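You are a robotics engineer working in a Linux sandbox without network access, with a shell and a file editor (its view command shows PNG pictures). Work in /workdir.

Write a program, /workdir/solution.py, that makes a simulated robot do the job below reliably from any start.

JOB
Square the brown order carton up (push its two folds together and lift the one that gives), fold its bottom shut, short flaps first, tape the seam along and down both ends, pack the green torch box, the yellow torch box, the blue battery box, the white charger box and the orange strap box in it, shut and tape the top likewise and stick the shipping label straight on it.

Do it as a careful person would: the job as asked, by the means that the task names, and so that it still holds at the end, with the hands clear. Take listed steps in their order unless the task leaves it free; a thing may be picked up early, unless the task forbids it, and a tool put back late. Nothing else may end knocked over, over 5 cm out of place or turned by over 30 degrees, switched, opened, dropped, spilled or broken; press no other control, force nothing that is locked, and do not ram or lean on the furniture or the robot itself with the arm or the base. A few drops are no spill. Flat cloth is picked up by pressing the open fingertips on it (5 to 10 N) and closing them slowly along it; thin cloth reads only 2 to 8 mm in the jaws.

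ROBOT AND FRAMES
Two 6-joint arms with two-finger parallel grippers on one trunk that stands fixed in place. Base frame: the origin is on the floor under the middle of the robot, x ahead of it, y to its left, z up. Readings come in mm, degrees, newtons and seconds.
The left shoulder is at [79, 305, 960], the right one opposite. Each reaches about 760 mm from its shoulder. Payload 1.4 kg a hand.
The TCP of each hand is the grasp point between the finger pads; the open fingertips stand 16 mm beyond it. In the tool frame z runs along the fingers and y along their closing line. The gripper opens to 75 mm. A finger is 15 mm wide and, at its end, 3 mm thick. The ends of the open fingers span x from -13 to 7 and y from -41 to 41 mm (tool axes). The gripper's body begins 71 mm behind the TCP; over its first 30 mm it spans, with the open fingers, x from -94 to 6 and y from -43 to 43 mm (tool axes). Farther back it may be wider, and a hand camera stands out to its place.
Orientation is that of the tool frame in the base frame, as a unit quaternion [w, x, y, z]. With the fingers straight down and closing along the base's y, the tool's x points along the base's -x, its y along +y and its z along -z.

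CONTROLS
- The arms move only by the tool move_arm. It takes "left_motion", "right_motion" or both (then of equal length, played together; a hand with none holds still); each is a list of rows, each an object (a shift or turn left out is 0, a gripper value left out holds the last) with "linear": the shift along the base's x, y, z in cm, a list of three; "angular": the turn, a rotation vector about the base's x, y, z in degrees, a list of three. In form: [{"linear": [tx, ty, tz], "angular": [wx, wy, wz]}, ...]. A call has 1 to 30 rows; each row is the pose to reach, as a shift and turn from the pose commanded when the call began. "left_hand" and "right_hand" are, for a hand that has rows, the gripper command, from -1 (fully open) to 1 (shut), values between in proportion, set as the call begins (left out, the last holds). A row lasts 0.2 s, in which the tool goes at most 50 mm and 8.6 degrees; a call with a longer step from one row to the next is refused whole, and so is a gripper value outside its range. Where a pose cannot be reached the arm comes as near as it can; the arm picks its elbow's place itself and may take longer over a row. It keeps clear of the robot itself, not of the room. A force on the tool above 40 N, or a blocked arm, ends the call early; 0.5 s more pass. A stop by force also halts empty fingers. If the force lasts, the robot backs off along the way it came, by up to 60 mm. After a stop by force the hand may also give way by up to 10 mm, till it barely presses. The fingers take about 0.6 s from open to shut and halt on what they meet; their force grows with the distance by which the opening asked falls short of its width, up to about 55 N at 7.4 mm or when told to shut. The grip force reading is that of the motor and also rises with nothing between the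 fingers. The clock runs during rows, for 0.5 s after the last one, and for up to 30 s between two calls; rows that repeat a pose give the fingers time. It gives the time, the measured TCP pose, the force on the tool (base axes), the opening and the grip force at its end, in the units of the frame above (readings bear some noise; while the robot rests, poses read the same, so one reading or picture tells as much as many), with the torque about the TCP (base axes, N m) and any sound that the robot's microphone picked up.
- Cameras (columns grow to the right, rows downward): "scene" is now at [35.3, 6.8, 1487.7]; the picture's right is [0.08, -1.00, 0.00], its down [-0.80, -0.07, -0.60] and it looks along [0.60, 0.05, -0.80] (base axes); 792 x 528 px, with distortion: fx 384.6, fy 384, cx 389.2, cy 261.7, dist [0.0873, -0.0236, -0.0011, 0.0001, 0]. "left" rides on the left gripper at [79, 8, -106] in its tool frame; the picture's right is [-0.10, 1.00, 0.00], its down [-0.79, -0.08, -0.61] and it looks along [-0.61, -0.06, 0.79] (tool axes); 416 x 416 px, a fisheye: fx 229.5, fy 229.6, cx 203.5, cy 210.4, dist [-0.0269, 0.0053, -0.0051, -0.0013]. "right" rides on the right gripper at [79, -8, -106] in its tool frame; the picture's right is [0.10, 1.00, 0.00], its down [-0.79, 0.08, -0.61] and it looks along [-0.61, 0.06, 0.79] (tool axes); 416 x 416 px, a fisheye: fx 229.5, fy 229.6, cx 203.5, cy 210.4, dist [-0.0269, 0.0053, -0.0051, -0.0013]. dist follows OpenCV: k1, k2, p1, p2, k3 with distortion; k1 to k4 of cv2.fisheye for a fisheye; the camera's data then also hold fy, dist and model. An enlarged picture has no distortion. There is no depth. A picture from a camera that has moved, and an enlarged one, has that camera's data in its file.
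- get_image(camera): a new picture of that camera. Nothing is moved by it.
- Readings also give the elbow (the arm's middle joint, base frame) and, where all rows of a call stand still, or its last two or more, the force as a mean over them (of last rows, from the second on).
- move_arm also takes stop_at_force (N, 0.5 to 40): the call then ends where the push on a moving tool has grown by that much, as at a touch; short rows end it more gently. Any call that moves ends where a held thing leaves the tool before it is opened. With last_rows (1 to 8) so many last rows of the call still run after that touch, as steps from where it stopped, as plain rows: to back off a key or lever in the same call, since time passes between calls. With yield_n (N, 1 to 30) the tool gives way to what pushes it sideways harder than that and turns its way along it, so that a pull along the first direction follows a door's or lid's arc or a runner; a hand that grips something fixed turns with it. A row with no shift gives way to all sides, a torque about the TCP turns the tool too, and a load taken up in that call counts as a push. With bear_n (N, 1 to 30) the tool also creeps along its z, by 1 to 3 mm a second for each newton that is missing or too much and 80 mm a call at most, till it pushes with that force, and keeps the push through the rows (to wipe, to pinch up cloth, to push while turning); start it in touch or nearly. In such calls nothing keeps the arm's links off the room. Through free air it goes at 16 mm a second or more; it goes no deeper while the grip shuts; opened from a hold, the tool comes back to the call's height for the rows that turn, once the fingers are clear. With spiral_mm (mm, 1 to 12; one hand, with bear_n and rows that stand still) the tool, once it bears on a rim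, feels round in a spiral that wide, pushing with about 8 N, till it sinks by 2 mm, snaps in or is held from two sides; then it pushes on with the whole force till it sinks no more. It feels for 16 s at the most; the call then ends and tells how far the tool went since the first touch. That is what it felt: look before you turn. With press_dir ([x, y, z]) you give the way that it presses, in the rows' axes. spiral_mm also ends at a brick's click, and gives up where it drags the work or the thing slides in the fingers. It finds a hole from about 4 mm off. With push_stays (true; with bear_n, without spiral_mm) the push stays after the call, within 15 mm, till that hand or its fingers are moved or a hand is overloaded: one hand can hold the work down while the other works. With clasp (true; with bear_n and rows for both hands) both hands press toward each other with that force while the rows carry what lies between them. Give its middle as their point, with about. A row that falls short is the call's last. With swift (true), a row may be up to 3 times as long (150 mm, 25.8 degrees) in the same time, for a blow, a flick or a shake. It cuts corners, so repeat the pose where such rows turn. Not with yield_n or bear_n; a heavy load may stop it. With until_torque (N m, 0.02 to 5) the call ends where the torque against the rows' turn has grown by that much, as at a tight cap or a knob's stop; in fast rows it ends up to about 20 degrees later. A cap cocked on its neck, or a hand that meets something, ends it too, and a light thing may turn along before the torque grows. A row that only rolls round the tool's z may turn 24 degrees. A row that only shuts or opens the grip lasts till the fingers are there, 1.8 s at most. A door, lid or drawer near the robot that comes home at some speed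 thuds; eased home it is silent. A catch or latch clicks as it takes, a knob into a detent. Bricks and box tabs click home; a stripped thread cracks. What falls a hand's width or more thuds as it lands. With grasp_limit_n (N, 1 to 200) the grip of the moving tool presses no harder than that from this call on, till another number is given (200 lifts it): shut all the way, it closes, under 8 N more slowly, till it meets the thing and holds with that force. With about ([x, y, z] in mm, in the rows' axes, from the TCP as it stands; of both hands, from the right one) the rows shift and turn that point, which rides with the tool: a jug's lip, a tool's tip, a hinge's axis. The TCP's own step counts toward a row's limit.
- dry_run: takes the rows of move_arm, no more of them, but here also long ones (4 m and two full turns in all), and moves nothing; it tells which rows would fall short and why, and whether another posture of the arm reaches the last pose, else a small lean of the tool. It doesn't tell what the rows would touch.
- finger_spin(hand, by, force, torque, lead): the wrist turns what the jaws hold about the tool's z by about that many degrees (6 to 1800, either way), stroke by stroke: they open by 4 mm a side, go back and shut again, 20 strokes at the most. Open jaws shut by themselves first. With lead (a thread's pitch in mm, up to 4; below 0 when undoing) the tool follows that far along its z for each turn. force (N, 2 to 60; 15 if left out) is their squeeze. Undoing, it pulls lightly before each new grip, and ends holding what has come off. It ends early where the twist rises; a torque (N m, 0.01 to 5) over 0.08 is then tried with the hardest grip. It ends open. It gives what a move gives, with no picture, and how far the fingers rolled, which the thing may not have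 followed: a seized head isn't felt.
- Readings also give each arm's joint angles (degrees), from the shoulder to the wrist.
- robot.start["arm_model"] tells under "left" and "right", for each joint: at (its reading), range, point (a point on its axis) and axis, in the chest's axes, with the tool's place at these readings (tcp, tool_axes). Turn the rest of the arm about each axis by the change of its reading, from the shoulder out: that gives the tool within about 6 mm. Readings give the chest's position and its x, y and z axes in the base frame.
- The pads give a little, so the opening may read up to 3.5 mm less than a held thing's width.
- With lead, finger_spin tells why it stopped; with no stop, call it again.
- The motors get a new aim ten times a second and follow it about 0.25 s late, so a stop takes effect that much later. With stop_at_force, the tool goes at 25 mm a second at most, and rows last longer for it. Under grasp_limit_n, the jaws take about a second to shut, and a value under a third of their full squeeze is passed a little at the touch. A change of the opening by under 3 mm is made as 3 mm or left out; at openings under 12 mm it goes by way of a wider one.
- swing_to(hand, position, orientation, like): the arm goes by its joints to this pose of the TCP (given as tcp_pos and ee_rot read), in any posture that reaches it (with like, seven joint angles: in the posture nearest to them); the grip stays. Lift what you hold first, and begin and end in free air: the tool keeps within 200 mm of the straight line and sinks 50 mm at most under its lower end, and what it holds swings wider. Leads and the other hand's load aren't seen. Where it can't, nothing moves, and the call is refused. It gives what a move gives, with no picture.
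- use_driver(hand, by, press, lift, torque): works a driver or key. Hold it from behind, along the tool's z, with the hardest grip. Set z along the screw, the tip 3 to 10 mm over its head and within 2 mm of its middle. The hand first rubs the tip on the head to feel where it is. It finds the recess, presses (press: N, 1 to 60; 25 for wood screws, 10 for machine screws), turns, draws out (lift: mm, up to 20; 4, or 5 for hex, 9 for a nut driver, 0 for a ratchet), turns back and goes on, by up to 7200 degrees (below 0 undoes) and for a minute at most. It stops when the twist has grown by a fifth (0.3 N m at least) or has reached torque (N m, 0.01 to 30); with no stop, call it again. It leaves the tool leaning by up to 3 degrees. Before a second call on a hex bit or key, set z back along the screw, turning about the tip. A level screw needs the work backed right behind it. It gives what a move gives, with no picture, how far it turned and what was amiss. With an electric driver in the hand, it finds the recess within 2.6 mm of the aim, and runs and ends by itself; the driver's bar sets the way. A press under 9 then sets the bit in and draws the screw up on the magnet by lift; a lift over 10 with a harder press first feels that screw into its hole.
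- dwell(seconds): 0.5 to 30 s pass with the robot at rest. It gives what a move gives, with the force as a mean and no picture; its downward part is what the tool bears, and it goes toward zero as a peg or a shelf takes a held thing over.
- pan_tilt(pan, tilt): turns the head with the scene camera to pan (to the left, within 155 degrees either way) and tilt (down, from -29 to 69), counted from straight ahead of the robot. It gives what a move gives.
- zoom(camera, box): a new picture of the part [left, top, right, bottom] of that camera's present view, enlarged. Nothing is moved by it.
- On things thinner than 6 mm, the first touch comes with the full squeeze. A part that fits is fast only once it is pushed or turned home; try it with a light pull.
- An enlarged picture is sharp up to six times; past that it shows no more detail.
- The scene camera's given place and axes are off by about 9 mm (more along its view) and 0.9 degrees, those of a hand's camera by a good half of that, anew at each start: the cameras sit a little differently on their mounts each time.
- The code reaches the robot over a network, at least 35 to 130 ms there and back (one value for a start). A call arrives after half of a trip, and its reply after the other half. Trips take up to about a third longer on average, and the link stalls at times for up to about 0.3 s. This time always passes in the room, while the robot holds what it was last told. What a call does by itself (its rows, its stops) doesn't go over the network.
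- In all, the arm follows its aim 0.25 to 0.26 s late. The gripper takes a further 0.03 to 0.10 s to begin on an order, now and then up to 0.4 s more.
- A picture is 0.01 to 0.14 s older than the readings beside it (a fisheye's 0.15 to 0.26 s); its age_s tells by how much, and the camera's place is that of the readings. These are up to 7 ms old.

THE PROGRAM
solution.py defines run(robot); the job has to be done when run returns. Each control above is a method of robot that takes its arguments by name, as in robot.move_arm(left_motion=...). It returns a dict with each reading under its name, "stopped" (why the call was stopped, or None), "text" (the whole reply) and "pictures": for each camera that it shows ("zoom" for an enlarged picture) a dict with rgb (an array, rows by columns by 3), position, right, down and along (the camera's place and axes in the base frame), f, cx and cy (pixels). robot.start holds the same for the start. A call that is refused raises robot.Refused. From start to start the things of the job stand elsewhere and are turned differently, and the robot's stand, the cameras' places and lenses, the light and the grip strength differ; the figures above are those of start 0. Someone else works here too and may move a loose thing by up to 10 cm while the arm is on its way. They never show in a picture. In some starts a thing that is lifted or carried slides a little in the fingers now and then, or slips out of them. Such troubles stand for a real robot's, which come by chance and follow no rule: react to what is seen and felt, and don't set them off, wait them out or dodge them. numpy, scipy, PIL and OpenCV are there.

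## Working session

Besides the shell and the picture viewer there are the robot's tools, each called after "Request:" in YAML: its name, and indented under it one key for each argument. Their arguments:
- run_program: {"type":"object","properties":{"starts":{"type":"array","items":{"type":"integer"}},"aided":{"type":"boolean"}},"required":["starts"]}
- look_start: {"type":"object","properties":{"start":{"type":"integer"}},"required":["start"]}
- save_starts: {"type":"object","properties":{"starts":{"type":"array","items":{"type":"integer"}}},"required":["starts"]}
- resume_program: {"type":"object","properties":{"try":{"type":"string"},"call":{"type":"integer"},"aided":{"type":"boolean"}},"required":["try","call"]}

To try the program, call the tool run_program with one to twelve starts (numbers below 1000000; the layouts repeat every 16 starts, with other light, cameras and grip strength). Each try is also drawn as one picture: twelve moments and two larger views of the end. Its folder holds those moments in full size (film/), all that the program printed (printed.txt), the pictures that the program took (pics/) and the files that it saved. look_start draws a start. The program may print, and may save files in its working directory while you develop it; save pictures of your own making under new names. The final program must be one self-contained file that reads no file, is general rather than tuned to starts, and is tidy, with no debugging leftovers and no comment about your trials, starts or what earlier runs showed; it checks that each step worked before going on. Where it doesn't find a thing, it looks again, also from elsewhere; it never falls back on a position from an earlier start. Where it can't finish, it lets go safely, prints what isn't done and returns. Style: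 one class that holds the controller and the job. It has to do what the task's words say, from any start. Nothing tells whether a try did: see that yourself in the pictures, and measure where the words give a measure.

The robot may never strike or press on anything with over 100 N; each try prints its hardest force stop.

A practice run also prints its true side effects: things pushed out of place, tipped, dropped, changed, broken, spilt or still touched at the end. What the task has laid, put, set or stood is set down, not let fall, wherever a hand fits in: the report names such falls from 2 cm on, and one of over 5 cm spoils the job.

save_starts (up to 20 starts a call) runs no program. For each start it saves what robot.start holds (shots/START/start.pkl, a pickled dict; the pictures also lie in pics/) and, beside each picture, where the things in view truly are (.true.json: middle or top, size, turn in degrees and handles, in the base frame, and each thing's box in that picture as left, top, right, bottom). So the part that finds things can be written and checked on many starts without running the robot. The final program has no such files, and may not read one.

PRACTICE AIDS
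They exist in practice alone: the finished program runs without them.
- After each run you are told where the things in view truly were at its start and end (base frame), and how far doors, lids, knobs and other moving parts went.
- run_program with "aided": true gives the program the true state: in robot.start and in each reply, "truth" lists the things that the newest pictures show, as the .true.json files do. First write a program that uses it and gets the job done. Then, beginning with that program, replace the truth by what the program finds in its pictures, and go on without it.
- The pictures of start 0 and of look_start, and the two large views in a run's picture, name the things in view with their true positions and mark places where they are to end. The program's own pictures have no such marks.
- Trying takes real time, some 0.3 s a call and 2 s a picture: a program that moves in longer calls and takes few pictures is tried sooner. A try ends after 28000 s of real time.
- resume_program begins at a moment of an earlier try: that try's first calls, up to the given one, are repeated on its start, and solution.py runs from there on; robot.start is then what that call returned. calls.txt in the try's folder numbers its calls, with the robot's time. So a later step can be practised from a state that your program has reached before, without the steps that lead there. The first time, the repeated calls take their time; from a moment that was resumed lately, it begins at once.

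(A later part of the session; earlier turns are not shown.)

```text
truly, at the start (base frame, mm): green torch box middle [758.0, 443.0, 776.0], turned -66.0 degrees; brown order carton inside top [467.0, 76.0, 833.0], turned -86.0 degrees; yellow torch box middle [676.0, 406.0, 776.0], turned -66.0 degrees; blue battery box middle [582.0, 420.0, 759.0], turned -66.0 degrees; white charger box middle [625.0, 325.0, 765.0], turned -66.0 degrees; orange strap box middle [539.0, 344.0, 760.0], turned -66.0 degrees; shipping label middle [552.0, -481.0, 823.0], turned -97.0 degrees; brown order carton back bottom flap middle [430.0, -108.0, 752.0], turned to 0.0 degrees (shut 90.0, open 0.0); brown order carton front bottom flap middle [416.0, 71.0, 742.0], turned to 0.0 degrees (shut 90.0, open 0.0); brown order carton left bottom flap middle [417.0, 107.0, 749.0], turned to 0.0 degrees (shut 90.0, open 0.0); brown order carton back wall middle [523.0, -101.0, 752.0], turned to 178.0 degrees (shut 90.0, open 0.0); brown order carton left wall middle [507.0, 114.0, 749.0], turned to 2.0 degrees (shut 90.0, open 0.0); brown order carton back top flap middle [617.0, -93.0, 752.0], turned to 0.0 degrees (shut 90.0, open 0.0); brown order carton front top flap middle [603.0, 86.0, 742.0], turned to 0.0 degrees (shut 90.0, open 0.0); brown order carton left top flap middle [596.0, 121.0, 749.0], turned to 0.0 degrees (shut 90.0, open 0.0); red tape gun middle [504.0, -318.0, 777.0], turned -7.0 degrees
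truly, at the end (base frame, mm): brown order carton middle [546.0, -20.0, 790.0], turned -88.0 degrees; shipping label middle [408.0, -26.0, 840.0], turned 1.0 degrees
truly, parts that move: brown order carton back bottom flap turns from 90 (shut) to 0 (open) degrees: 0 at the start, -15.7 to 90.3 on the way, 90 at the end; brown order carton front bottom flap turns from 90 (shut) to 0 (open) degrees: 0 at the start, -13.8 to 90.3 on the way, 90 at the end; brown order carton left bottom flap turns from 90 (shut) to 0 (open) degrees: 0 at the start, 0 to 107.6 on the way, 89.7 at the end; brown order carton back wall turns from 90 (shut) to 0 (open) degrees: 178 at the start, 45 to 178 on the way, 91.1 at the end; brown order carton left wall turns from 90 (shut) to 0 (open) degrees: 2 at the start, 2 to 135 on the way, 88.9 at the end; brown order carton back top flap turns from 90 (shut) to 0 (open) degrees: 0 at the start, -13.3 to 90.3 on the way, 90 at the end; brown order carton front top flap turns from 90 (shut) to 0 (open) degrees: 0 at the start, -14.3 to 90.3 on the way, 90.3 at the end; brown order carton left top flap turns from 90 (shut) to 0 (open) degrees: 0 at the start, 0 to 103.4 on the way, 90 at the end
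#288 ! descend:755<set_in:1959 ['the left forearm leant on something, up to 5 N']
#289 ! set_in:1960<pack_box:2001 ['the left forearm leant on something, up to 5 N']
#290 ! grip:748<set_in:1962 ['the left forearm leant on something, up to 7 N']
#291 ! push_to_wall:1975<pack_box:2003 ['the left forearm leant on something, up to 5 N']
#346 ! descend:755<close_on:1891 ['stopped in row 5 (left hand): the force on the tool passed its limit at 40 N (the readings are from after the stop); the commanded pose is now the measured one']
#348 Trouble ('stopped in row 5 (left hand): the force on the tool passed its limit at 40 N (the readings are from after the stop); the commanded pose is now the measured one') descend:755<close_on:1891<take_box:1915<pack_box:1997
Trouble in trying to pack the blue box: stopped in row 5 (left hand): the force on the tool passed its limit at 40 N (the readings are from after the stop); the commanded pose is now the measured one
#366 see_box orange [464.9 339.5 752. ] err [ 8.9  5.5 -6. ] -0.0
#400 see_box orange [448.6 362.1 752. ] err [ 8.6  6.1 -6. ] 0.8
#401 see_box white [509.8 303.6 761.2] err [ 4.8  3.6 -1.8] -1.6
#412 see_box orange [448.5 362.2 752. ] err [ 8.5  6.2 -6. ] 0.1
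#413 see_box white [505.  300.2 759.7] err [ 6.   3.2 -1.3] -2.7
#437 see_box orange [448.5 361.7 752. ] err [ 8.5  5.7 -6. ] 0.1
The carton is packed, taped and labelled.
#644 END step 18 t=1379 cpu=92

start 150: the program ran to its end; ended at 1406 s after 660 calls; force stops 0; side effects: none; picture: runs/160_start150/film.png
truly, at the start (base frame, mm): brown order carton middle [403.0, 85.0, 742.0], turned -77.0 degrees; green torch box middle [328.0, 423.0, 776.0], turned 72.0 degrees; brown order carton inside top [362.0, 75.0, 833.0], turned -77.0 degrees; yellow torch box middle [413.0, 395.0, 776.0], turned 72.0 degrees; blue battery box middle [474.0, 321.0, 759.0], turned 72.0 degrees; white charger box middle [506.0, 420.0, 765.0], turned 72.0 degrees; orange strap box middle [556.0, 349.0, 760.0], turned 72.0 degrees; shipping label middle [517.0, -468.0, 823.0], turned -93.0 degrees; brown order carton front bottom flap middle [312.0, 63.0, 742.0], turned to 0.0 degrees (shut 90.0, open 0.0); brown order carton left bottom flap middle [307.0, 99.0, 749.0], turned to 0.0 degrees (shut 90.0, open 0.0); brown order carton back bottom flap middle [352.0, -112.0, 752.0], turned to 0.0 degrees (shut 90.0, open 0.0); order board middle [442.0, 386.0, 744.0], turned 72.0 degrees; brown order carton left wall middle [395.0, 119.0, 749.0], turned to 2.0 degrees (shut 90.0, open 0.0); brown order carton back wall middle [444.0, -90.0, 752.0], turned to 178.0 degrees (shut 90.0, open 0.0); brown order carton front top flap middle [494.0, 106.0, 742.0], turned to 0.0 degrees (shut 90.0, open 0.0); brown order carton left top flap middle [483.0, 139.0, 749.0], turned to 0.0 degrees (shut 90.0, open 0.0)
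truly, at the end (base frame, mm): brown order carton middle [558.0, -34.0, 790.0], turned -82.0 degrees; shipping label middle [424.0, -54.0, 840.0], turned 8.0 degrees
truly, parts that move: brown order carton front bottom flap turns from 90 (shut) to 0 (open) degrees: 0 at the start, -12.6 to 90.3 on the way, 90 at the end; brown order carton left bottom flap turns from 90 (shut) to 0 (open) degrees: 0 at the start, 0 to 106.4 on the way, 89.7 at the end; brown order carton back bottom flap turns from 90 (shut) to 0 (open) degrees: 0 at the start, -13.6 to 90.3 on the way, 90 at the end; brown order carton left wall turns from 90 (shut) to 0 (open) degrees: 2 at the start, 2 to 135 on the way, 90.3 at the end; brown order carton back wall turns from 90 (shut) to 0 (open) degrees: 178 at the start, 45 to 178 on the way, 89.7 at the end; brown order carton front top flap turns from 90 (shut) to 0 (open) degrees: 0 at the start, -14.8 to 90.3 on the way, 90.3 at the end; brown order carton left top flap turns from 90 (shut) to 0 (open) degrees: 0 at the start, 0 to 105.3 on the way, 90 at the end; brown order carton back top flap turns from 90 (shut) to 0 (open) degrees: 0 at the start, -12.1 to 90.3 on the way, 90 at the end
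#281 ! take_box:1921<pack_box:1997 ['stopped in row 5 (left hand): the held thing left the tool; the commanded pose is now the measured one']
#284 Trouble ('stopped in row 5 (left hand): the held thing left the tool; the commanded pose is now the measured one') take_box:1921<pack_box:1997
Trouble in trying to pack the yellow box: stopped in row 5 (left hand): the held thing left the tool; the commanded pose is now the measured one
#292 moved? yellow True
#506 Trouble ('the tape has a gap') tape_seam:1803<_tape:2302
Trouble in trying to tape the top: the tape has a gap
The carton is packed, taped and labelled.
#658 END step 18 t=1403 cpu=87

start 151: the program ran to its end; ended at 1314 s after 627 calls; force stops 0; side effects: none; picture: runs/160_start151/film.png
truly, at the start (base frame, mm): brown order carton middle [436.0, 132.0, 742.0], turned -81.0 degrees; green torch box middle [537.0, 411.0, 776.0], turned 97.0 degrees; brown order carton inside top [394.0, 126.0, 833.0], turned -81.0 degrees; yellow torch box middle [626.0, 421.0, 776.0], turned 97.0 degrees; blue battery box middle [712.0, 379.0, 759.0], turned 97.0 degrees; white charger box middle [699.0, 483.0, 765.0], turned 97.0 degrees; orange strap box middle [775.0, 439.0, 760.0], turned 97.0 degrees; shipping label middle [559.0, -421.0, 823.0], turned -95.0 degrees; brown order carton back bottom flap middle [372.0, -60.0, 752.0], turned to 0.0 degrees (shut 90.0, open 0.0); brown order carton front bottom flap middle [343.0, 118.0, 742.0], turned to 0.0 degrees (shut 90.0, open 0.0); brown order carton left bottom flap middle [342.0, 153.0, 749.0], turned to 0.0 degrees (shut 90.0, open 0.0); brown order carton back wall middle [464.0, -45.0, 752.0], turned to 178.0 degrees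 (shut 90.0, open 0.0); brown order carton left wall middle [431.0, 167.0, 749.0], turned to 2.0 degrees (shut 90.0, open 0.0); brown order carton left top flap middle [519.0, 181.0, 749.0], turned to 0.0 degrees (shut 90.0, open 0.0); brown order carton back top flap middle [557.0, -31.0, 752.0], turned to 0.0 degrees (shut 90.0, open 0.0); brown order carton front top flap middle [529.0, 147.0, 742.0], turned to 0.0 degrees (shut 90.0, open 0.0)
truly, at the end (base frame, mm): brown order carton middle [538.0, -40.0, 790.0], turned -85.0 degrees; shipping label middle [403.0, -48.0, 840.0], turned 5.0 degrees
truly, parts that move: brown order carton back bottom flap turns from 90 (shut) to 0 (open) degrees: 0 at the start, -15.9 to 90.3 on the way, 90 at the end; brown order carton front bottom flap turns from 90 (shut) to 0 (open) degrees: 0 at the start, -12.8 to 90.3 on the way, 90 at the end; brown order carton left bottom flap turns from 90 (shut) to 0 (open) degrees: 0 at the start, 0 to 103.2 on the way, 89.7 at the end; brown order carton back wall turns from 90 (shut) to 0 (open) degrees: 178 at the start, 45 to 178 on the way, 90.5 at the end; brown order carton left wall turns from 90 (shut) to 0 (open) degrees: 2 at the start, 2 to 135 on the way, 89.5 at the end; brown order carton left top flap turns from 90 (shut) to 0 (open) degrees: 0 at the start, 0 to 99.6 on the way, 90 at the end; brown order carton back top flap turns from 90 (shut) to 0 (open) degrees: 0 at the start, -12.4 to 90.3 on the way, 90.2 at the end; brown order carton front top flap turns from 90 (shut) to 0 (open) degrees: 0 at the start, -14.3 to 90.3 on the way, 90 at the end
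The carton is packed, taped and labelled.
#625 END step 18 t=1310 cpu=90

start 152: the program ran to its end; ended at 1265 s after 612 calls; force stops 0; side effects: none; picture: runs/160_start152/film.png
truly, at the start (base frame, mm): green torch box middle [645.0, 503.0, 776.0], turned -95.0 degrees; brown order carton inside top [377.0, 236.0, 833.0], turned -95.0 degrees; yellow torch box middle [555.0, 511.0, 776.0], turned -95.0 degrees; blue battery box middle [480.0, 570.0, 759.0], turned -95.0 degrees; white charger box middle [471.0, 467.0, 765.0], turned -95.0 degrees; orange strap box middle [405.0, 525.0, 760.0], turned -95.0 degrees; shipping label middle [470.0, -363.0, 823.0], turned -90.0 degrees; brown order carton back bottom flap middle [310.0, 61.0, 752.0], turned to 0.0 degrees (shut 90.0, open 0.0); brown order carton back wall middle [404.0, 53.0, 752.0], turned to 178.0 degrees (shut 90.0, open 0.0); brown order carton back top flap middle [497.0, 45.0, 752.0], turned to 0.0 degrees (shut 90.0, open 0.0); brown order carton front bottom flap middle [326.0, 240.0, 742.0], turned to 0.0 degrees (shut 90.0, open 0.0); brown order carton left bottom flap middle [333.0, 275.0, 749.0], turned to 0.0 degrees (shut 90.0, open 0.0); red tape gun middle [403.0, -208.0, 777.0], turned 0.0 degrees; brown order carton left wall middle [422.0, 267.0, 749.0], turned to 2.0 degrees (shut 90.0, open 0.0); brown order carton front top flap middle [513.0, 224.0, 742.0], turned to 0.0 degrees (shut 90.0, open 0.0); brown order carton left top flap middle [512.0, 259.0, 749.0], turned to 0.0 degrees (shut 90.0, open 0.0)
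truly, at the end (base frame, mm): brown order carton middle [540.0, -15.0, 790.0], turned -86.0 degrees; shipping label middle [403.0, -27.0, 840.0], turned 4.0 degrees
truly, parts that move: brown order carton back bottom flap turns from 90 (shut) to 0 (open) degrees: 0 at the start, -15.9 to 90.3 on the way, 90 at the end; brown order carton back wall turns from 90 (shut) to 0 (open) degrees: 178 at the start, 45 to 178 on the way, 90.6 at the end; brown order carton back top flap turns from 90 (shut) to 0 (open) degrees: 0 at the start, -13.2 to 90.3 on the way, 90.3 at the end; brown order carton front bottom flap turns from 90 (shut) to 0 (open) degrees: 0 at the start, -13.1 to 90.3 on the way, 90 at the end; brown order carton left bottom flap turns from 90 (shut) to 0 (open) degrees: 0 at the start, 0 to 102.1 on the way, 89.7 at the end; brown order carton left wall turns from 90 (shut) to 0 (open) degrees: 2 at the start, 2 to 135 on the way, 89.4 at the end; brown order carton front top flap turns from 90 (shut) to 0 (open) degrees: 0 at the start, -14.8 to 90.3 on the way, 89.9 at the end; brown order carton left top flap turns from 90 (shut) to 0 (open) degrees: 0 at the start, 0 to 100.1 on the way, 90 at the end
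#306 ! grip:748<set_in:1962 ['the left forearm leant on something, up to 5 N']
The carton is packed, taped and labelled.
#610 END step 18 t=1262 cpu=90

start 154: the program ran to its end; ended at 1260 s after 626 calls; force stops 0; side effects: none; picture: runs/160_start154/film.png
truly, at the start (base frame, mm): green torch box middle [430.0, 571.0, 776.0], turned 71.0 degrees; brown order carton inside top [461.0, 220.0, 833.0], turned -78.0 degrees; yellow torch box middle [515.0, 542.0, 776.0], turned 71.0 degrees; blue battery box middle [574.0, 467.0, 759.0], turned 71.0 degrees; white charger box middle [608.0, 565.0, 765.0], turned 71.0 degrees; orange strap box middle [657.0, 493.0, 760.0], turned 71.0 degrees; shipping label middle [631.0, -324.0, 823.0], turned -91.0 degrees; brown order carton back bottom flap middle [448.0, 33.0, 752.0], turned to 0.0 degrees (shut 90.0, open 0.0); brown order carton front bottom flap middle [411.0, 209.0, 742.0], turned to 0.0 degrees (shut 90.0, open 0.0); brown order carton left bottom flap middle [407.0, 244.0, 749.0], turned to 0.0 degrees (shut 90.0, open 0.0); brown order carton back wall middle [540.0, 53.0, 752.0], turned to 178.0 degrees (shut 90.0, open 0.0); brown order carton left wall middle [495.0, 263.0, 749.0], turned to 2.0 degrees (shut 90.0, open 0.0); brown order carton back top flap middle [632.0, 73.0, 752.0], turned to 0.0 degrees (shut 90.0, open 0.0); red tape gun middle [568.0, -167.0, 777.0], turned -1.0 degrees
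truly, at the end (base frame, mm): brown order carton middle [547.0, 37.0, 790.0], turned -84.0 degrees; shipping label middle [412.0, 19.0, 840.0], turned 4.0 degrees
truly, parts that move: brown order carton back bottom flap turns from 90 (shut) to 0 (open) degrees: 0 at the start, -14 to 90.3 on the way, 90 at the end; brown order carton front bottom flap turns from 90 (shut) to 0 (open) degrees: 0 at the start, -13.4 to 90.3 on the way, 90 at the end; brown order carton left bottom flap turns from 90 (shut) to 0 (open) degrees: 0 at the start, 0 to 105.8 on the way, 89.7 at the end; brown order carton back wall turns from 90 (shut) to 0 (open) degrees: 178 at the start, 45 to 178 on the way, 91.8 at the end; brown order carton left wall turns from 90 (shut) to 0 (open) degrees: 2 at the start, 2 to 135 on the way, 88.2 at the end; brown order carton back top flap turns from 90 (shut) to 0 (open) degrees: 0 at the start, -12.3 to 90.3 on the way, 89.9 at the end; brown order carton right bottom flap turns from 90 (shut) to 0 (open) degrees: -0 at the start, -0 to 108.7 on the way, 89.7 at the end; brown order carton front top flap turns from 90 (shut) to 0 (open) degrees: 0 at the start, -14.5 to 90.3 on the way, 90.3 at the end
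#354 moved? white True
#396 ! take_box:1921<pack_box:1997 ['stopped in row 5 (left hand): the held thing left the tool; the commanded pose is now the measured one']
#399 Trouble ('stopped in row 5 (left hand): the held thing left the tool; the commanded pose is now the measured one') take_box:1921<pack_box:1997
Trouble in trying to pack the orange box: stopped in row 5 (left hand): the held thing left the tool; the commanded pose is now the measured one
The carton is packed, taped and labelled.
#624 END step 18 t=1257 cpu=88

start 155: the program ran to its end; ended at 1238 s after 608 calls; force stops 0; side effects: none; picture: runs/160_start155/film.png
truly, at the start (base frame, mm): green torch box middle [569.0, 613.0, 776.0], turned 5.0 degrees; brown order carton inside top [474.0, 174.0, 833.0], turned -91.0 degrees; yellow torch box middle [576.0, 523.0, 776.0], turned 5.0 degrees; blue battery box middle [531.0, 439.0, 759.0], turned 5.0 degrees; white charger box middle [635.0, 448.0, 765.0], turned 5.0 degrees; orange strap box middle [589.0, 373.0, 760.0], turned 5.0 degrees; shipping label middle [563.0, -381.0, 823.0], turned -96.0 degrees; brown order carton back bottom flap middle [419.0, -5.0, 752.0], turned to 0.0 degrees (shut 90.0, open 0.0); brown order carton right bottom flap middle [423.0, -40.0, 745.0], turned to -0.0 degrees (shut 90.0, open 0.0); brown order carton front bottom flap middle [423.0, 175.0, 742.0], turned to 0.0 degrees (shut 90.0, open 0.0); brown order carton back wall middle [513.0, -6.0, 752.0], turned to 178.0 degrees (shut 90.0, open 0.0); brown order carton left bottom flap middle [427.0, 210.0, 749.0], turned to 0.0 degrees (shut 90.0, open 0.0); brown order carton left wall middle [517.0, 209.0, 749.0],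 turned to 2.0 degrees (shut 90.0, open 0.0); brown order carton back top flap middle [607.0, -8.0, 752.0], turned to 0.0 degrees (shut 90.0, open 0.0); red tape gun middle [512.0, -220.0, 777.0], turned -6.0 degrees; brown order carton front top flap middle [610.0, 172.0, 742.0], turned to 0.0 degrees (shut 90.0, open 0.0)
truly, at the end (base frame, mm): brown order carton middle [543.0, -23.0, 790.0], turned -88.0 degrees; shipping label middle [408.0, -28.0, 840.0], turned 1.0 degrees
truly, parts that move: brown order carton back bottom flap turns from 90 (shut) to 0 (open) degrees: 0 at the start, -15.9 to 90.3 on the way, 90 at the end; brown order carton right bottom flap turns from 90 (shut) to 0 (open) degrees: -0 at the start, -0 to 106.7 on the way, 89.7 at the end; brown order carton front bottom flap turns from 90 (shut) to 0 (open) degrees: 0 at the start, -14.1 to 90.3 on the way, 90 at the end; brown order carton back wall turns from 90 (shut) to 0 (open) degrees: 178 at the start, 45 to 178 on the way, 88.8 at the end; brown order carton left bottom flap turns from 90 (shut) to 0 (open) degrees: 0 at the start, 0 to 104.9 on the way, 89.7 at the end; brown order carton left wall turns from 90 (shut) to 0 (open) degrees: 2 at the start, 2 to 135 on the way, 91.2 at the end; brown order carton back top flap turns from 90 (shut) to 0 (open) degrees: 0 at the start, -13.7 to 90.3 on the way, 89.9 at the end; brown order carton front top flap turns from 90 (shut) to 0 (open) degrees: 0 at the start, -15.5 to 90.3 on the way, 90.3 at the end
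The carton is packed, taped and labelled.
#606 END step 18 t=1234 cpu=88

start 157: the program ran to its end; ended at 1406 s after 717 calls; force stops 0; side effects: none; picture: runs/160_start157/film.png
truly, at the start (base frame, mm): green torch box middle [682.0, 429.0, 776.0], turned -109.0 degrees; brown order carton inside top [452.0, 130.0, 833.0], turned -95.0 degrees; yellow torch box middle [597.0, 459.0, 776.0], turned -109.0 degrees; blue battery box middle [539.0, 534.0, 759.0], turned -109.0 degrees; white charger box middle [505.0, 436.0, 765.0], turned -109.0 degrees; orange strap box middle [456.0, 508.0, 760.0], turned -109.0 degrees; shipping label middle [628.0, -420.0, 823.0], turned -91.0 degrees; brown order carton back bottom flap middle [386.0, -45.0, 752.0], turned to 0.0 degrees (shut 90.0, open 0.0); brown order carton right bottom flap middle [387.0, -80.0, 745.0], turned to -0.0 degrees (shut 90.0, open 0.0); brown order carton front bottom flap middle [401.0, 134.0, 742.0], turned to 0.0 degrees (shut 90.0, open 0.0); brown order carton back wall middle [480.0, -52.0, 752.0], turned to 178.0 degrees (shut 90.0, open 0.0); brown order carton left bottom flap middle [407.0, 169.0, 749.0], turned to 0.0 degrees (shut 90.0, open 0.0); brown order carton left wall middle [497.0, 162.0, 749.0], turned to 2.0 degrees (shut 90.0, open 0.0); brown order carton back top flap middle [573.0, -60.0, 752.0], turned to 0.0 degrees (shut 90.0, open 0.0); brown order carton front top flap middle [588.0, 119.0, 742.0], turned to 0.0 degrees (shut 90.0, open 0.0); brown order carton left top flap middle [587.0, 155.0, 749.0], turned to 0.0 degrees (shut 90.0, open 0.0)
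truly, at the end (base frame, mm): brown order carton middle [529.0, -23.0, 790.0], turned -83.0 degrees; shipping label middle [646.0, -419.0, 823.0], turned -92.0 degrees
truly, parts that move: brown order carton back bottom flap turns from 90 (shut) to 0 (open) degrees: 0 at the start, -15.4 to 90.3 on the way, 90 at the end; brown order carton right bottom flap turns from 90 (shut) to 0 (open) degrees: -0 at the start, -0 to 121.6 on the way, 89.7 at the end; brown order carton front bottom flap turns from 90 (shut) to 0 (open) degrees: 0 at the start, -9.7 to 90.3 on the way, 90 at the end; brown order carton back wall turns from 90 (shut) to 0 (open) degrees: 178 at the start, 46.9 to 178 on the way, 89.1 at the end; brown order carton left bottom flap turns from 90 (shut) to 0 (open) degrees: 0 at the start, 0 to 100.5 on the way, 89.7 at the end; brown order carton left wall turns from 90 (shut) to 0 (open) degrees: 2 at the start, 2 to 133.1 on the way, 90.9 at the end; brown order carton back top flap turns from 90 (shut) to 0 (open) degrees: 0 at the start, -10.6 to 90.3 on the way, 90.1 at the end; brown order carton front top flap turns from 90 (shut) to 0 (open) degrees: 0 at the start, -13.8 to 90.3 on the way, 90.2 at the end
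#160 ! push:1367<fold_long_flap:1378 ['stopped in row 1 (left hand): the held thing left the tool; the commanded pose is now the measured one']
#198 ! roll:1607<_roll:2280 ['stopped in row 10 (right hand): the arm was blocked; the commanded pose is now the measured one']
#494 ! roll:1607<_roll:2280 ['stopped in row 10 (right hand): the arm was blocked; the commanded pose is now the measured one']
#585 Trouble ('the label could not be taken') take_label:2053<lay_label:2068
Trouble in trying to lay the label on the carton: the label could not be taken
#627 Trouble ('the label could not be taken') take_label:2053<lay_label:2068
Trouble in trying to lay the label on the carton: the label could not be taken
#669 Trouble ('the label could not be taken') take_label:2053<lay_label:2068
Trouble in trying to lay the label on the carton: the label could not be taken
#711 Trouble ('the label could not be taken') take_label:2053<lay_label:2068
Trouble in trying to lay the label on the carton: the label could not be taken
Not done: lay the label on the carton; rub the label down
#715 END step 16 t=1403 cpu=97

start 158: the program ran to its end; ended at 1168 s after 572 calls; force stops 0; side effects: none; picture: runs/160_start158/film.png
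truly, at the start (base frame, mm): green torch box middle [580.0, 355.0, 776.0], turned -90.0 degrees; brown order carton inside top [337.0, 103.0, 834.0], turned -89.0 degrees; yellow torch box middle [490.0, 355.0, 776.0], turned -90.0 degrees; blue battery box middle [410.0, 408.0, 759.0], turned -90.0 degrees; white charger box middle [409.0, 304.0, 765.0], turned -90.0 degrees; orange strap box middle [340.0, 357.0, 760.0], turned -90.0 degrees; shipping label middle [549.0, -468.0, 823.0], turned -81.0 degrees; brown order carton back bottom flap middle [287.0, -77.0, 752.0], turned to 0.1 degrees (shut 90.0, open 0.0); brown order carton back wall middle [381.0, -76.0, 752.0], turned to 178.0 degrees (shut 90.0, open 0.0); brown order carton left bottom flap middle [289.0, 138.0, 749.0], turned to 0.1 degrees (shut 90.0, open 0.0); brown order carton front bottom flap middle [286.0, 103.0, 742.0], turned to -0.0 degrees (shut 90.0, open 0.0); brown order carton left wall middle [379.0, 139.0, 749.0], turned to 2.0 degrees (shut 90.0, open 0.0); order board middle [460.0, 356.0, 744.0], turned -90.0 degrees; brown order carton back top flap middle [475.0, -75.0, 752.0], turned to 0.1 degrees (shut 90.0, open 0.0); brown order carton left top flap middle [469.0, 139.0, 749.0], turned to 0.1 degrees (shut 90.0, open 0.0); brown order carton front top flap middle [473.0, 104.0, 742.0], turned to -0.0 degrees (shut 90.0, open 0.0)
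truly, at the end (base frame, mm): brown order carton middle [539.0, -36.0, 790.0], turned -81.0 degrees; shipping label middle [403.0, -60.0, 840.0], turned 9.0 degrees
truly, parts that move: brown order carton back bottom flap turns from 90 (shut) to 0 (open) degrees: 0.1 at the start, -15 to 90.3 on the way, 90 at the end; brown order carton back wall turns from 90 (shut) to 0 (open) degrees: 178 at the start, 45 to 178 on the way, 89.5 at the end; brown order carton left bottom flap turns from 90 (shut) to 0 (open) degrees: 0.1 at the start, 0.1 to 103.6 on the way, 89.7 at the end; brown order carton front bottom flap turns from 90 (shut) to 0 (open) degrees: -0 at the start, -12.7 to 90.3 on the way, 90 at the end; brown order carton left wall turns from 90 (shut) to 0 (open) degrees: 2 at the start, 2 to 135 on the way, 90.5 at the end; brown order carton back top flap turns from 90 (shut) to 0 (open) degrees: 0.1 at the start, -12.9 to 90.3 on the way, 90.2 at the end; brown order carton left top flap turns from 90 (shut) to 0 (open) degrees: 0.1 at the start, 0.1 to 99.4 on the way, 90 at the end; brown order carton front top flap turns from 90 (shut) to 0 (open) degrees: -0 at the start, -14.4 to 90.3 on the way, 89.9 at the end
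The carton is packed, taped and labelled.
#570 END step 18 t=1164 cpu=86

start 159: the program ran to its end; ended at 1288 s after 642 calls; force stops 0; side effects: none; picture: runs/160_start159/film.png
truly, at the start (base frame, mm): green torch box middle [603.0, 442.0, 776.0], turned -92.0 degrees; brown order carton inside top [295.0, 182.0, 833.0], turned -98.0 degrees; yellow torch box middle [513.0, 445.0, 776.0], turned -92.0 degrees; blue battery box middle [435.0, 500.0, 759.0], turned -92.0 degrees; white charger box middle [431.0, 396.0, 765.0], turned -92.0 degrees; orange strap box middle [363.0, 450.0, 760.0], turned -92.0 degrees; shipping label middle [493.0, -369.0, 823.0], turned -87.0 degrees; brown order carton back wall middle [312.0, -2.0, 752.0], turned to 178.0 degrees (shut 90.0, open 0.0); brown order carton back bottom flap middle [219.0, 11.0, 752.0], turned to 0.0 degrees (shut 90.0, open 0.0); brown order carton back top flap middle [405.0, -15.0, 752.0], turned to 0.0 degrees (shut 90.0, open 0.0); brown order carton front bottom flap middle [243.0, 189.0, 742.0], turned to 0.0 degrees (shut 90.0, open 0.0); brown order carton left bottom flap middle [252.0, 224.0, 749.0], turned to 0.0 degrees (shut 90.0, open 0.0); brown order carton left wall middle [341.0, 211.0, 749.0], turned to 2.0 degrees (shut 90.0, open 0.0); brown order carton front top flap middle [429.0, 164.0, 742.0], turned to 0.0 degrees (shut 90.0, open 0.0); brown order carton left top flap middle [430.0, 199.0, 749.0], turned to 0.0 degrees (shut 90.0, open 0.0); order board middle [483.0, 446.0, 744.0], turned -92.0 degrees
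truly, at the end (base frame, mm): brown order carton middle [544.0, -21.0, 790.0], turned -87.0 degrees; shipping label middle [405.0, -29.0, 840.0], turned 2.0 degrees
truly, parts that move: brown order carton back wall turns from 90 (shut) to 0 (open) degrees: 178 at the start, 45 to 178 on the way, 90.9 at the end; brown order carton back bottom flap turns from 90 (shut) to 0 (open) degrees: 0 at the start, -14.6 to 90.3 on the way, 90 at the end; brown order carton back top flap turns from 90 (shut) to 0 (open) degrees: 0 at the start, -12.4 to 90.3 on the way, 90.3 at the end; brown order carton front bottom flap turns from 90 (shut) to 0 (open) degrees: 0 at the start, -13.6 to 90.3 on the way, 90 at the end; brown order carton left bottom flap turns from 90 (shut) to 0 (open) degrees: 0 at the start, -8.6 to 99.2 on the way, 89.7 at the end; brown order carton left wall turns from 90 (shut) to 0 (open) degrees: 2 at the start, 2 to 135 on the way, 89.1 at the end; brown order carton front top flap turns from 90 (shut) to 0 (open) degrees: 0 at the start, -13.8 to 90.3 on the way, 89.8 at the end; brown order carton left top flap turns from 90 (shut) to 0 (open) degrees: 0 at the start, 0 to 98.3 on the way, 90 at the end
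#213 Trouble ('the tape does not stick') tape_right_end:1719<tape_seam:1777<_tape:2302
Trouble in trying to tape the bottom: the tape does not stick
#313 ! descend:755<set_in:1959 ['the left forearm leant on something, up to 5 N']
#314 ! set_in:1960<pack_box:2001 ['the left forearm leant on something, up to 5 N']
#315 ! grip:748<set_in:1962 ['the left forearm leant on something, up to 5 N']
#392 moved? white True
#397 moved? white True
#415 ! descend:755<set_in:1959 ['the left forearm leant on something, up to 4 N']
#416 ! descend:752<set_in:1959 ['the left forearm leant on something, up to 4 N']
The carton is packed, taped and labelled.
#640 END step 18 t=1285 cpu=93
```

```bash
cd /workdir && cat src/g_label.py && cat src/z_end.py
```

```text
    # ------------------------------------------------------------ the label

    def pinching(self, L, pitch, height=0.0):
        """The right hand's pose that has the near end of a label at L between its fingertips."""
        return L @ at_tip(vec(PINCH_DEPTH - LABEL_SIZE[0] / 2, 0, height), rot(Y, pitch) @ rot(X, 90) @ frame(X, -Z))

    def label_at(self, L, profile):
        """The pose near L at which a label with the given profile is seen, and how well it fits there."""
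        def model(*place):
            return [label_parts(level(*place, L[2, 3]), profile)]

        view = self.close_up(L[:3, 3], 100)
        scores = [likeness(view, 'white')]
        place = fitted(view, scores, model, vec(*L[:2, 3], heading(L)), (5, 5, 3))
        return level(*place, L[2, 3]), agreement(view, scores, model(*place))

    def take_label(self):
        for _ in range(4):
            self.see_label()
            L = self.poses['label']
            T, back = self.pinching(L, 28, 4), -L[:3, 0]
            self.travel(right=shifted(T, 50 * back), grip={'right': 28})
            self.see_label()
            if rows_between(L, self.poses['label'], 6, 4) > 1:
                continue
            self.go(right=shifted(T, 18 * back), step=10, rest=2)
            self.go(right=shifted(T, self.lag('right').clip(-8, 8)), step=8, rest=2)
            self.grip('right', 0, rest=6)
            self.go(right=[shifted(T, 12 * back + 8 * Z), shifted(T, 35 * back + 30 * Z), shifted(T, 50 * back + 100 * Z)], step=7, rest=3)
            if self.label_at(shifted(L, 50 * back + 40 * Z), HANGING)[1] > 0.4:
                self.load['right'] = strung(((0, 0, 30), (0, -12, 85), 38))
                return
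            self.park('right')
        raise RuntimeError('the label could not be taken')

    def label_place(self):
        """Where the label belongs: lengthwise on the near flap, as the instruction card shows it."""
        return self.rim() @ pose((-45, 0, CARD / 2), rot(Z, 90))

    def pressing_top(self, x, y, height, force=0.0):
        """The left hand with its shut fingers on the shut carton."""
        tip = apply(self.rim(), (x, y, CARD / 2 + height))
        return loaded('left', over_end('left', tip, 40, 0), (-force * Z, tip))

    def lay_label(self):
        """Let the label down on the carton, free end first, line it up by sight and press that end on before the fingers leave it."""
        self.see_carton(with_shear=True)
        if self.load['right'] is None:
            self.take_label()
        self.travel(right=self.pinching(self.label_place(), 22, 85), step=25)
        self.load['right'] = np.zeros((0, 4))  # still held, but no longer masked in pictures
        self.see_carton()
        L = self.label_place()
        for pitch, height, profile, shift, turn in ((22, 22, LANDING, 6, 3), (27, 4, LANDED, 3, 0.6)):
            for _ in range(4):
                self.go(right=self.pinching(L, pitch, height), step=6, rest=3)
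                self.see_carton()
                seen, fit = self.label_at(self.label_place(), profile)
                if fit < 0.6:
                    raise RuntimeError('the label is not where the fingers should hold it')
                if rows_between(seen, self.label_place(), shift, turn) < 1:
                    break
                L = self.label_place() @ inverse(seen) @ L
        self.travel(left=self.pressing_top(-45, 30, 35), grip={'left': 0})
        self.go(left=[self.pressing_top(-45, 30, 0, force) for force in (0, 9)], step=7, rest=3)
        self.load['right'] = None
        self.grip('right', 12)
        self.go(right=[shifted(self.pinching(L, 27, height), -back * L[:3, 0]) for back, height in ((30, 5), (60, 45))], step=6)
        self.go(left=[self.pressing_top(-45, 30, height) for height in (0, 35)], step=10)

    def rub_label(self):
        """Press the label on in its middle, then rub all over it, line by line."""
        def finger(x, y, force, height=0.0, drag=0.0):
            tip = apply(L, (x, y, height))
            return loaded('right', at_tip(tip, self.rim()[:3, :3] @ rot(X, 10) @ DOWN), (drag * L[:3, 0] - force * Z, tip))

        pin = functools.partial(self.pressing_top, 0, 108)
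        self.park('right')
        self.reach_for(lambda: {'left': pin(30)}, self.see_carton, grip={'left': 0})
        self.go(left=[pin(0), pin(0, 9)], step=10)
        self.see_carton()
        L, fit = self.label_at(self.label_place(), FLAT)
        if fit < 0.6:
            raise RuntimeError('the label does not lie on the carton')
        self.travel(right=finger(0, 0, 0, 30), grip={'right': 0})
        for x in (0, 40, -40):
            self.go(right=[finger(x, 0, 0, 12), finger(x, 0, 0), finger(x, 0, 10)], step=8, rest=3)
            self.go(right=[finger(x, 0, 0), finger(x, 0, 0, 12)], step=15, rest=0)
        for y in (0, -15, 15, -29, 29):
            self.go(right=[finger(0, y, 0, 12), finger(0, y, 0), finger(0, y, 6)], step=10, rest=0)
            for side in (1, -1):
                self.go(right=finger(side * 58, y, 6, drag=side * 3.5), step=12)
            self.go(right=[finger(-58, y, 0), finger(-58, y, 0, 12)], step=15, rest=0)
        self.go([pin(0), pin(40)], finger(-55, 0, 0, 50), step=15)
        self.park()
        self.see_carton(with_shear=True)
        L, fit = self.label_at(self.label_place(), FLAT)
        if fit < 0.6 or rows_between(L, self.label_place(), 12, 3) > 1:
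            raise RuntimeError('the label is not straight')

    def steps(self):
        return [('find the things', self.survey),
                ('lay the tape gun ready', self.lay_gun_ready),
                ('square the carton up', self.square_up),
                ('stand it bottom up', lambda: self.turn_carton(lying=False)),
                ('fold the bottom shut', self.fold_flaps),
                ('tape the bottom', self.tape_seam),
                ('tip it over', lambda: self.turn_carton(lying=True)),
                ('stand it upright', lambda: self.turn_carton(lying=False, prefer_y=70)),
                *((f'pack the {colour} box', functools.partial(self.pack_box, colour)) for colour in GOODS),
                ('fold the top shut', self.fold_flaps),
                ('tape the top', self.tape_seam),
                ('put the tape gun back', self.put_gun_back),
                ('lay the label on the carton', self.lay_label),
                ('rub the label down', self.rub_label)]

    def let_go(self):
        """Take the hands off, put down what they still hold and park them. A hand that holds untaped flaps shut stays."""
        hands = ('right',) if self.holding_flaps else HANDS
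        for hand in hands:
            self.back_off(hand)
        if self.load['left'] is not None:
            self.put_box_back()
        if self.load['right'] is not None and 'gun' not in self.solids:
            if not self.holding_flaps:
                self.travel(left=ALOFT)
            self.lay_gun(self.poses['gun ready'])
        self.park(*hands)

    def succeeds(self, name, step, tries=4):
        for attempt in range(tries):
            try:
                if attempt:
                    self.let_go()
                    self.overview()
                step()
                return True
            except RuntimeError as trouble:
                print(f'Trouble in trying to {name}: {trouble}')
        return False

    def work(self):
        steps = self.steps()
        for index, (name, step) in enumerate(steps):
            if not self.succeeds(name, step):
                self.holding_flaps = False
                self.succeeds('let go', self.let_go)
                print('Not done:', '; '.join(name for name, _ in steps[index:]))
                return
        print('The carton is packed, taped and labelled.')


def run(robot):
    CartonPacker(robot).work()
```

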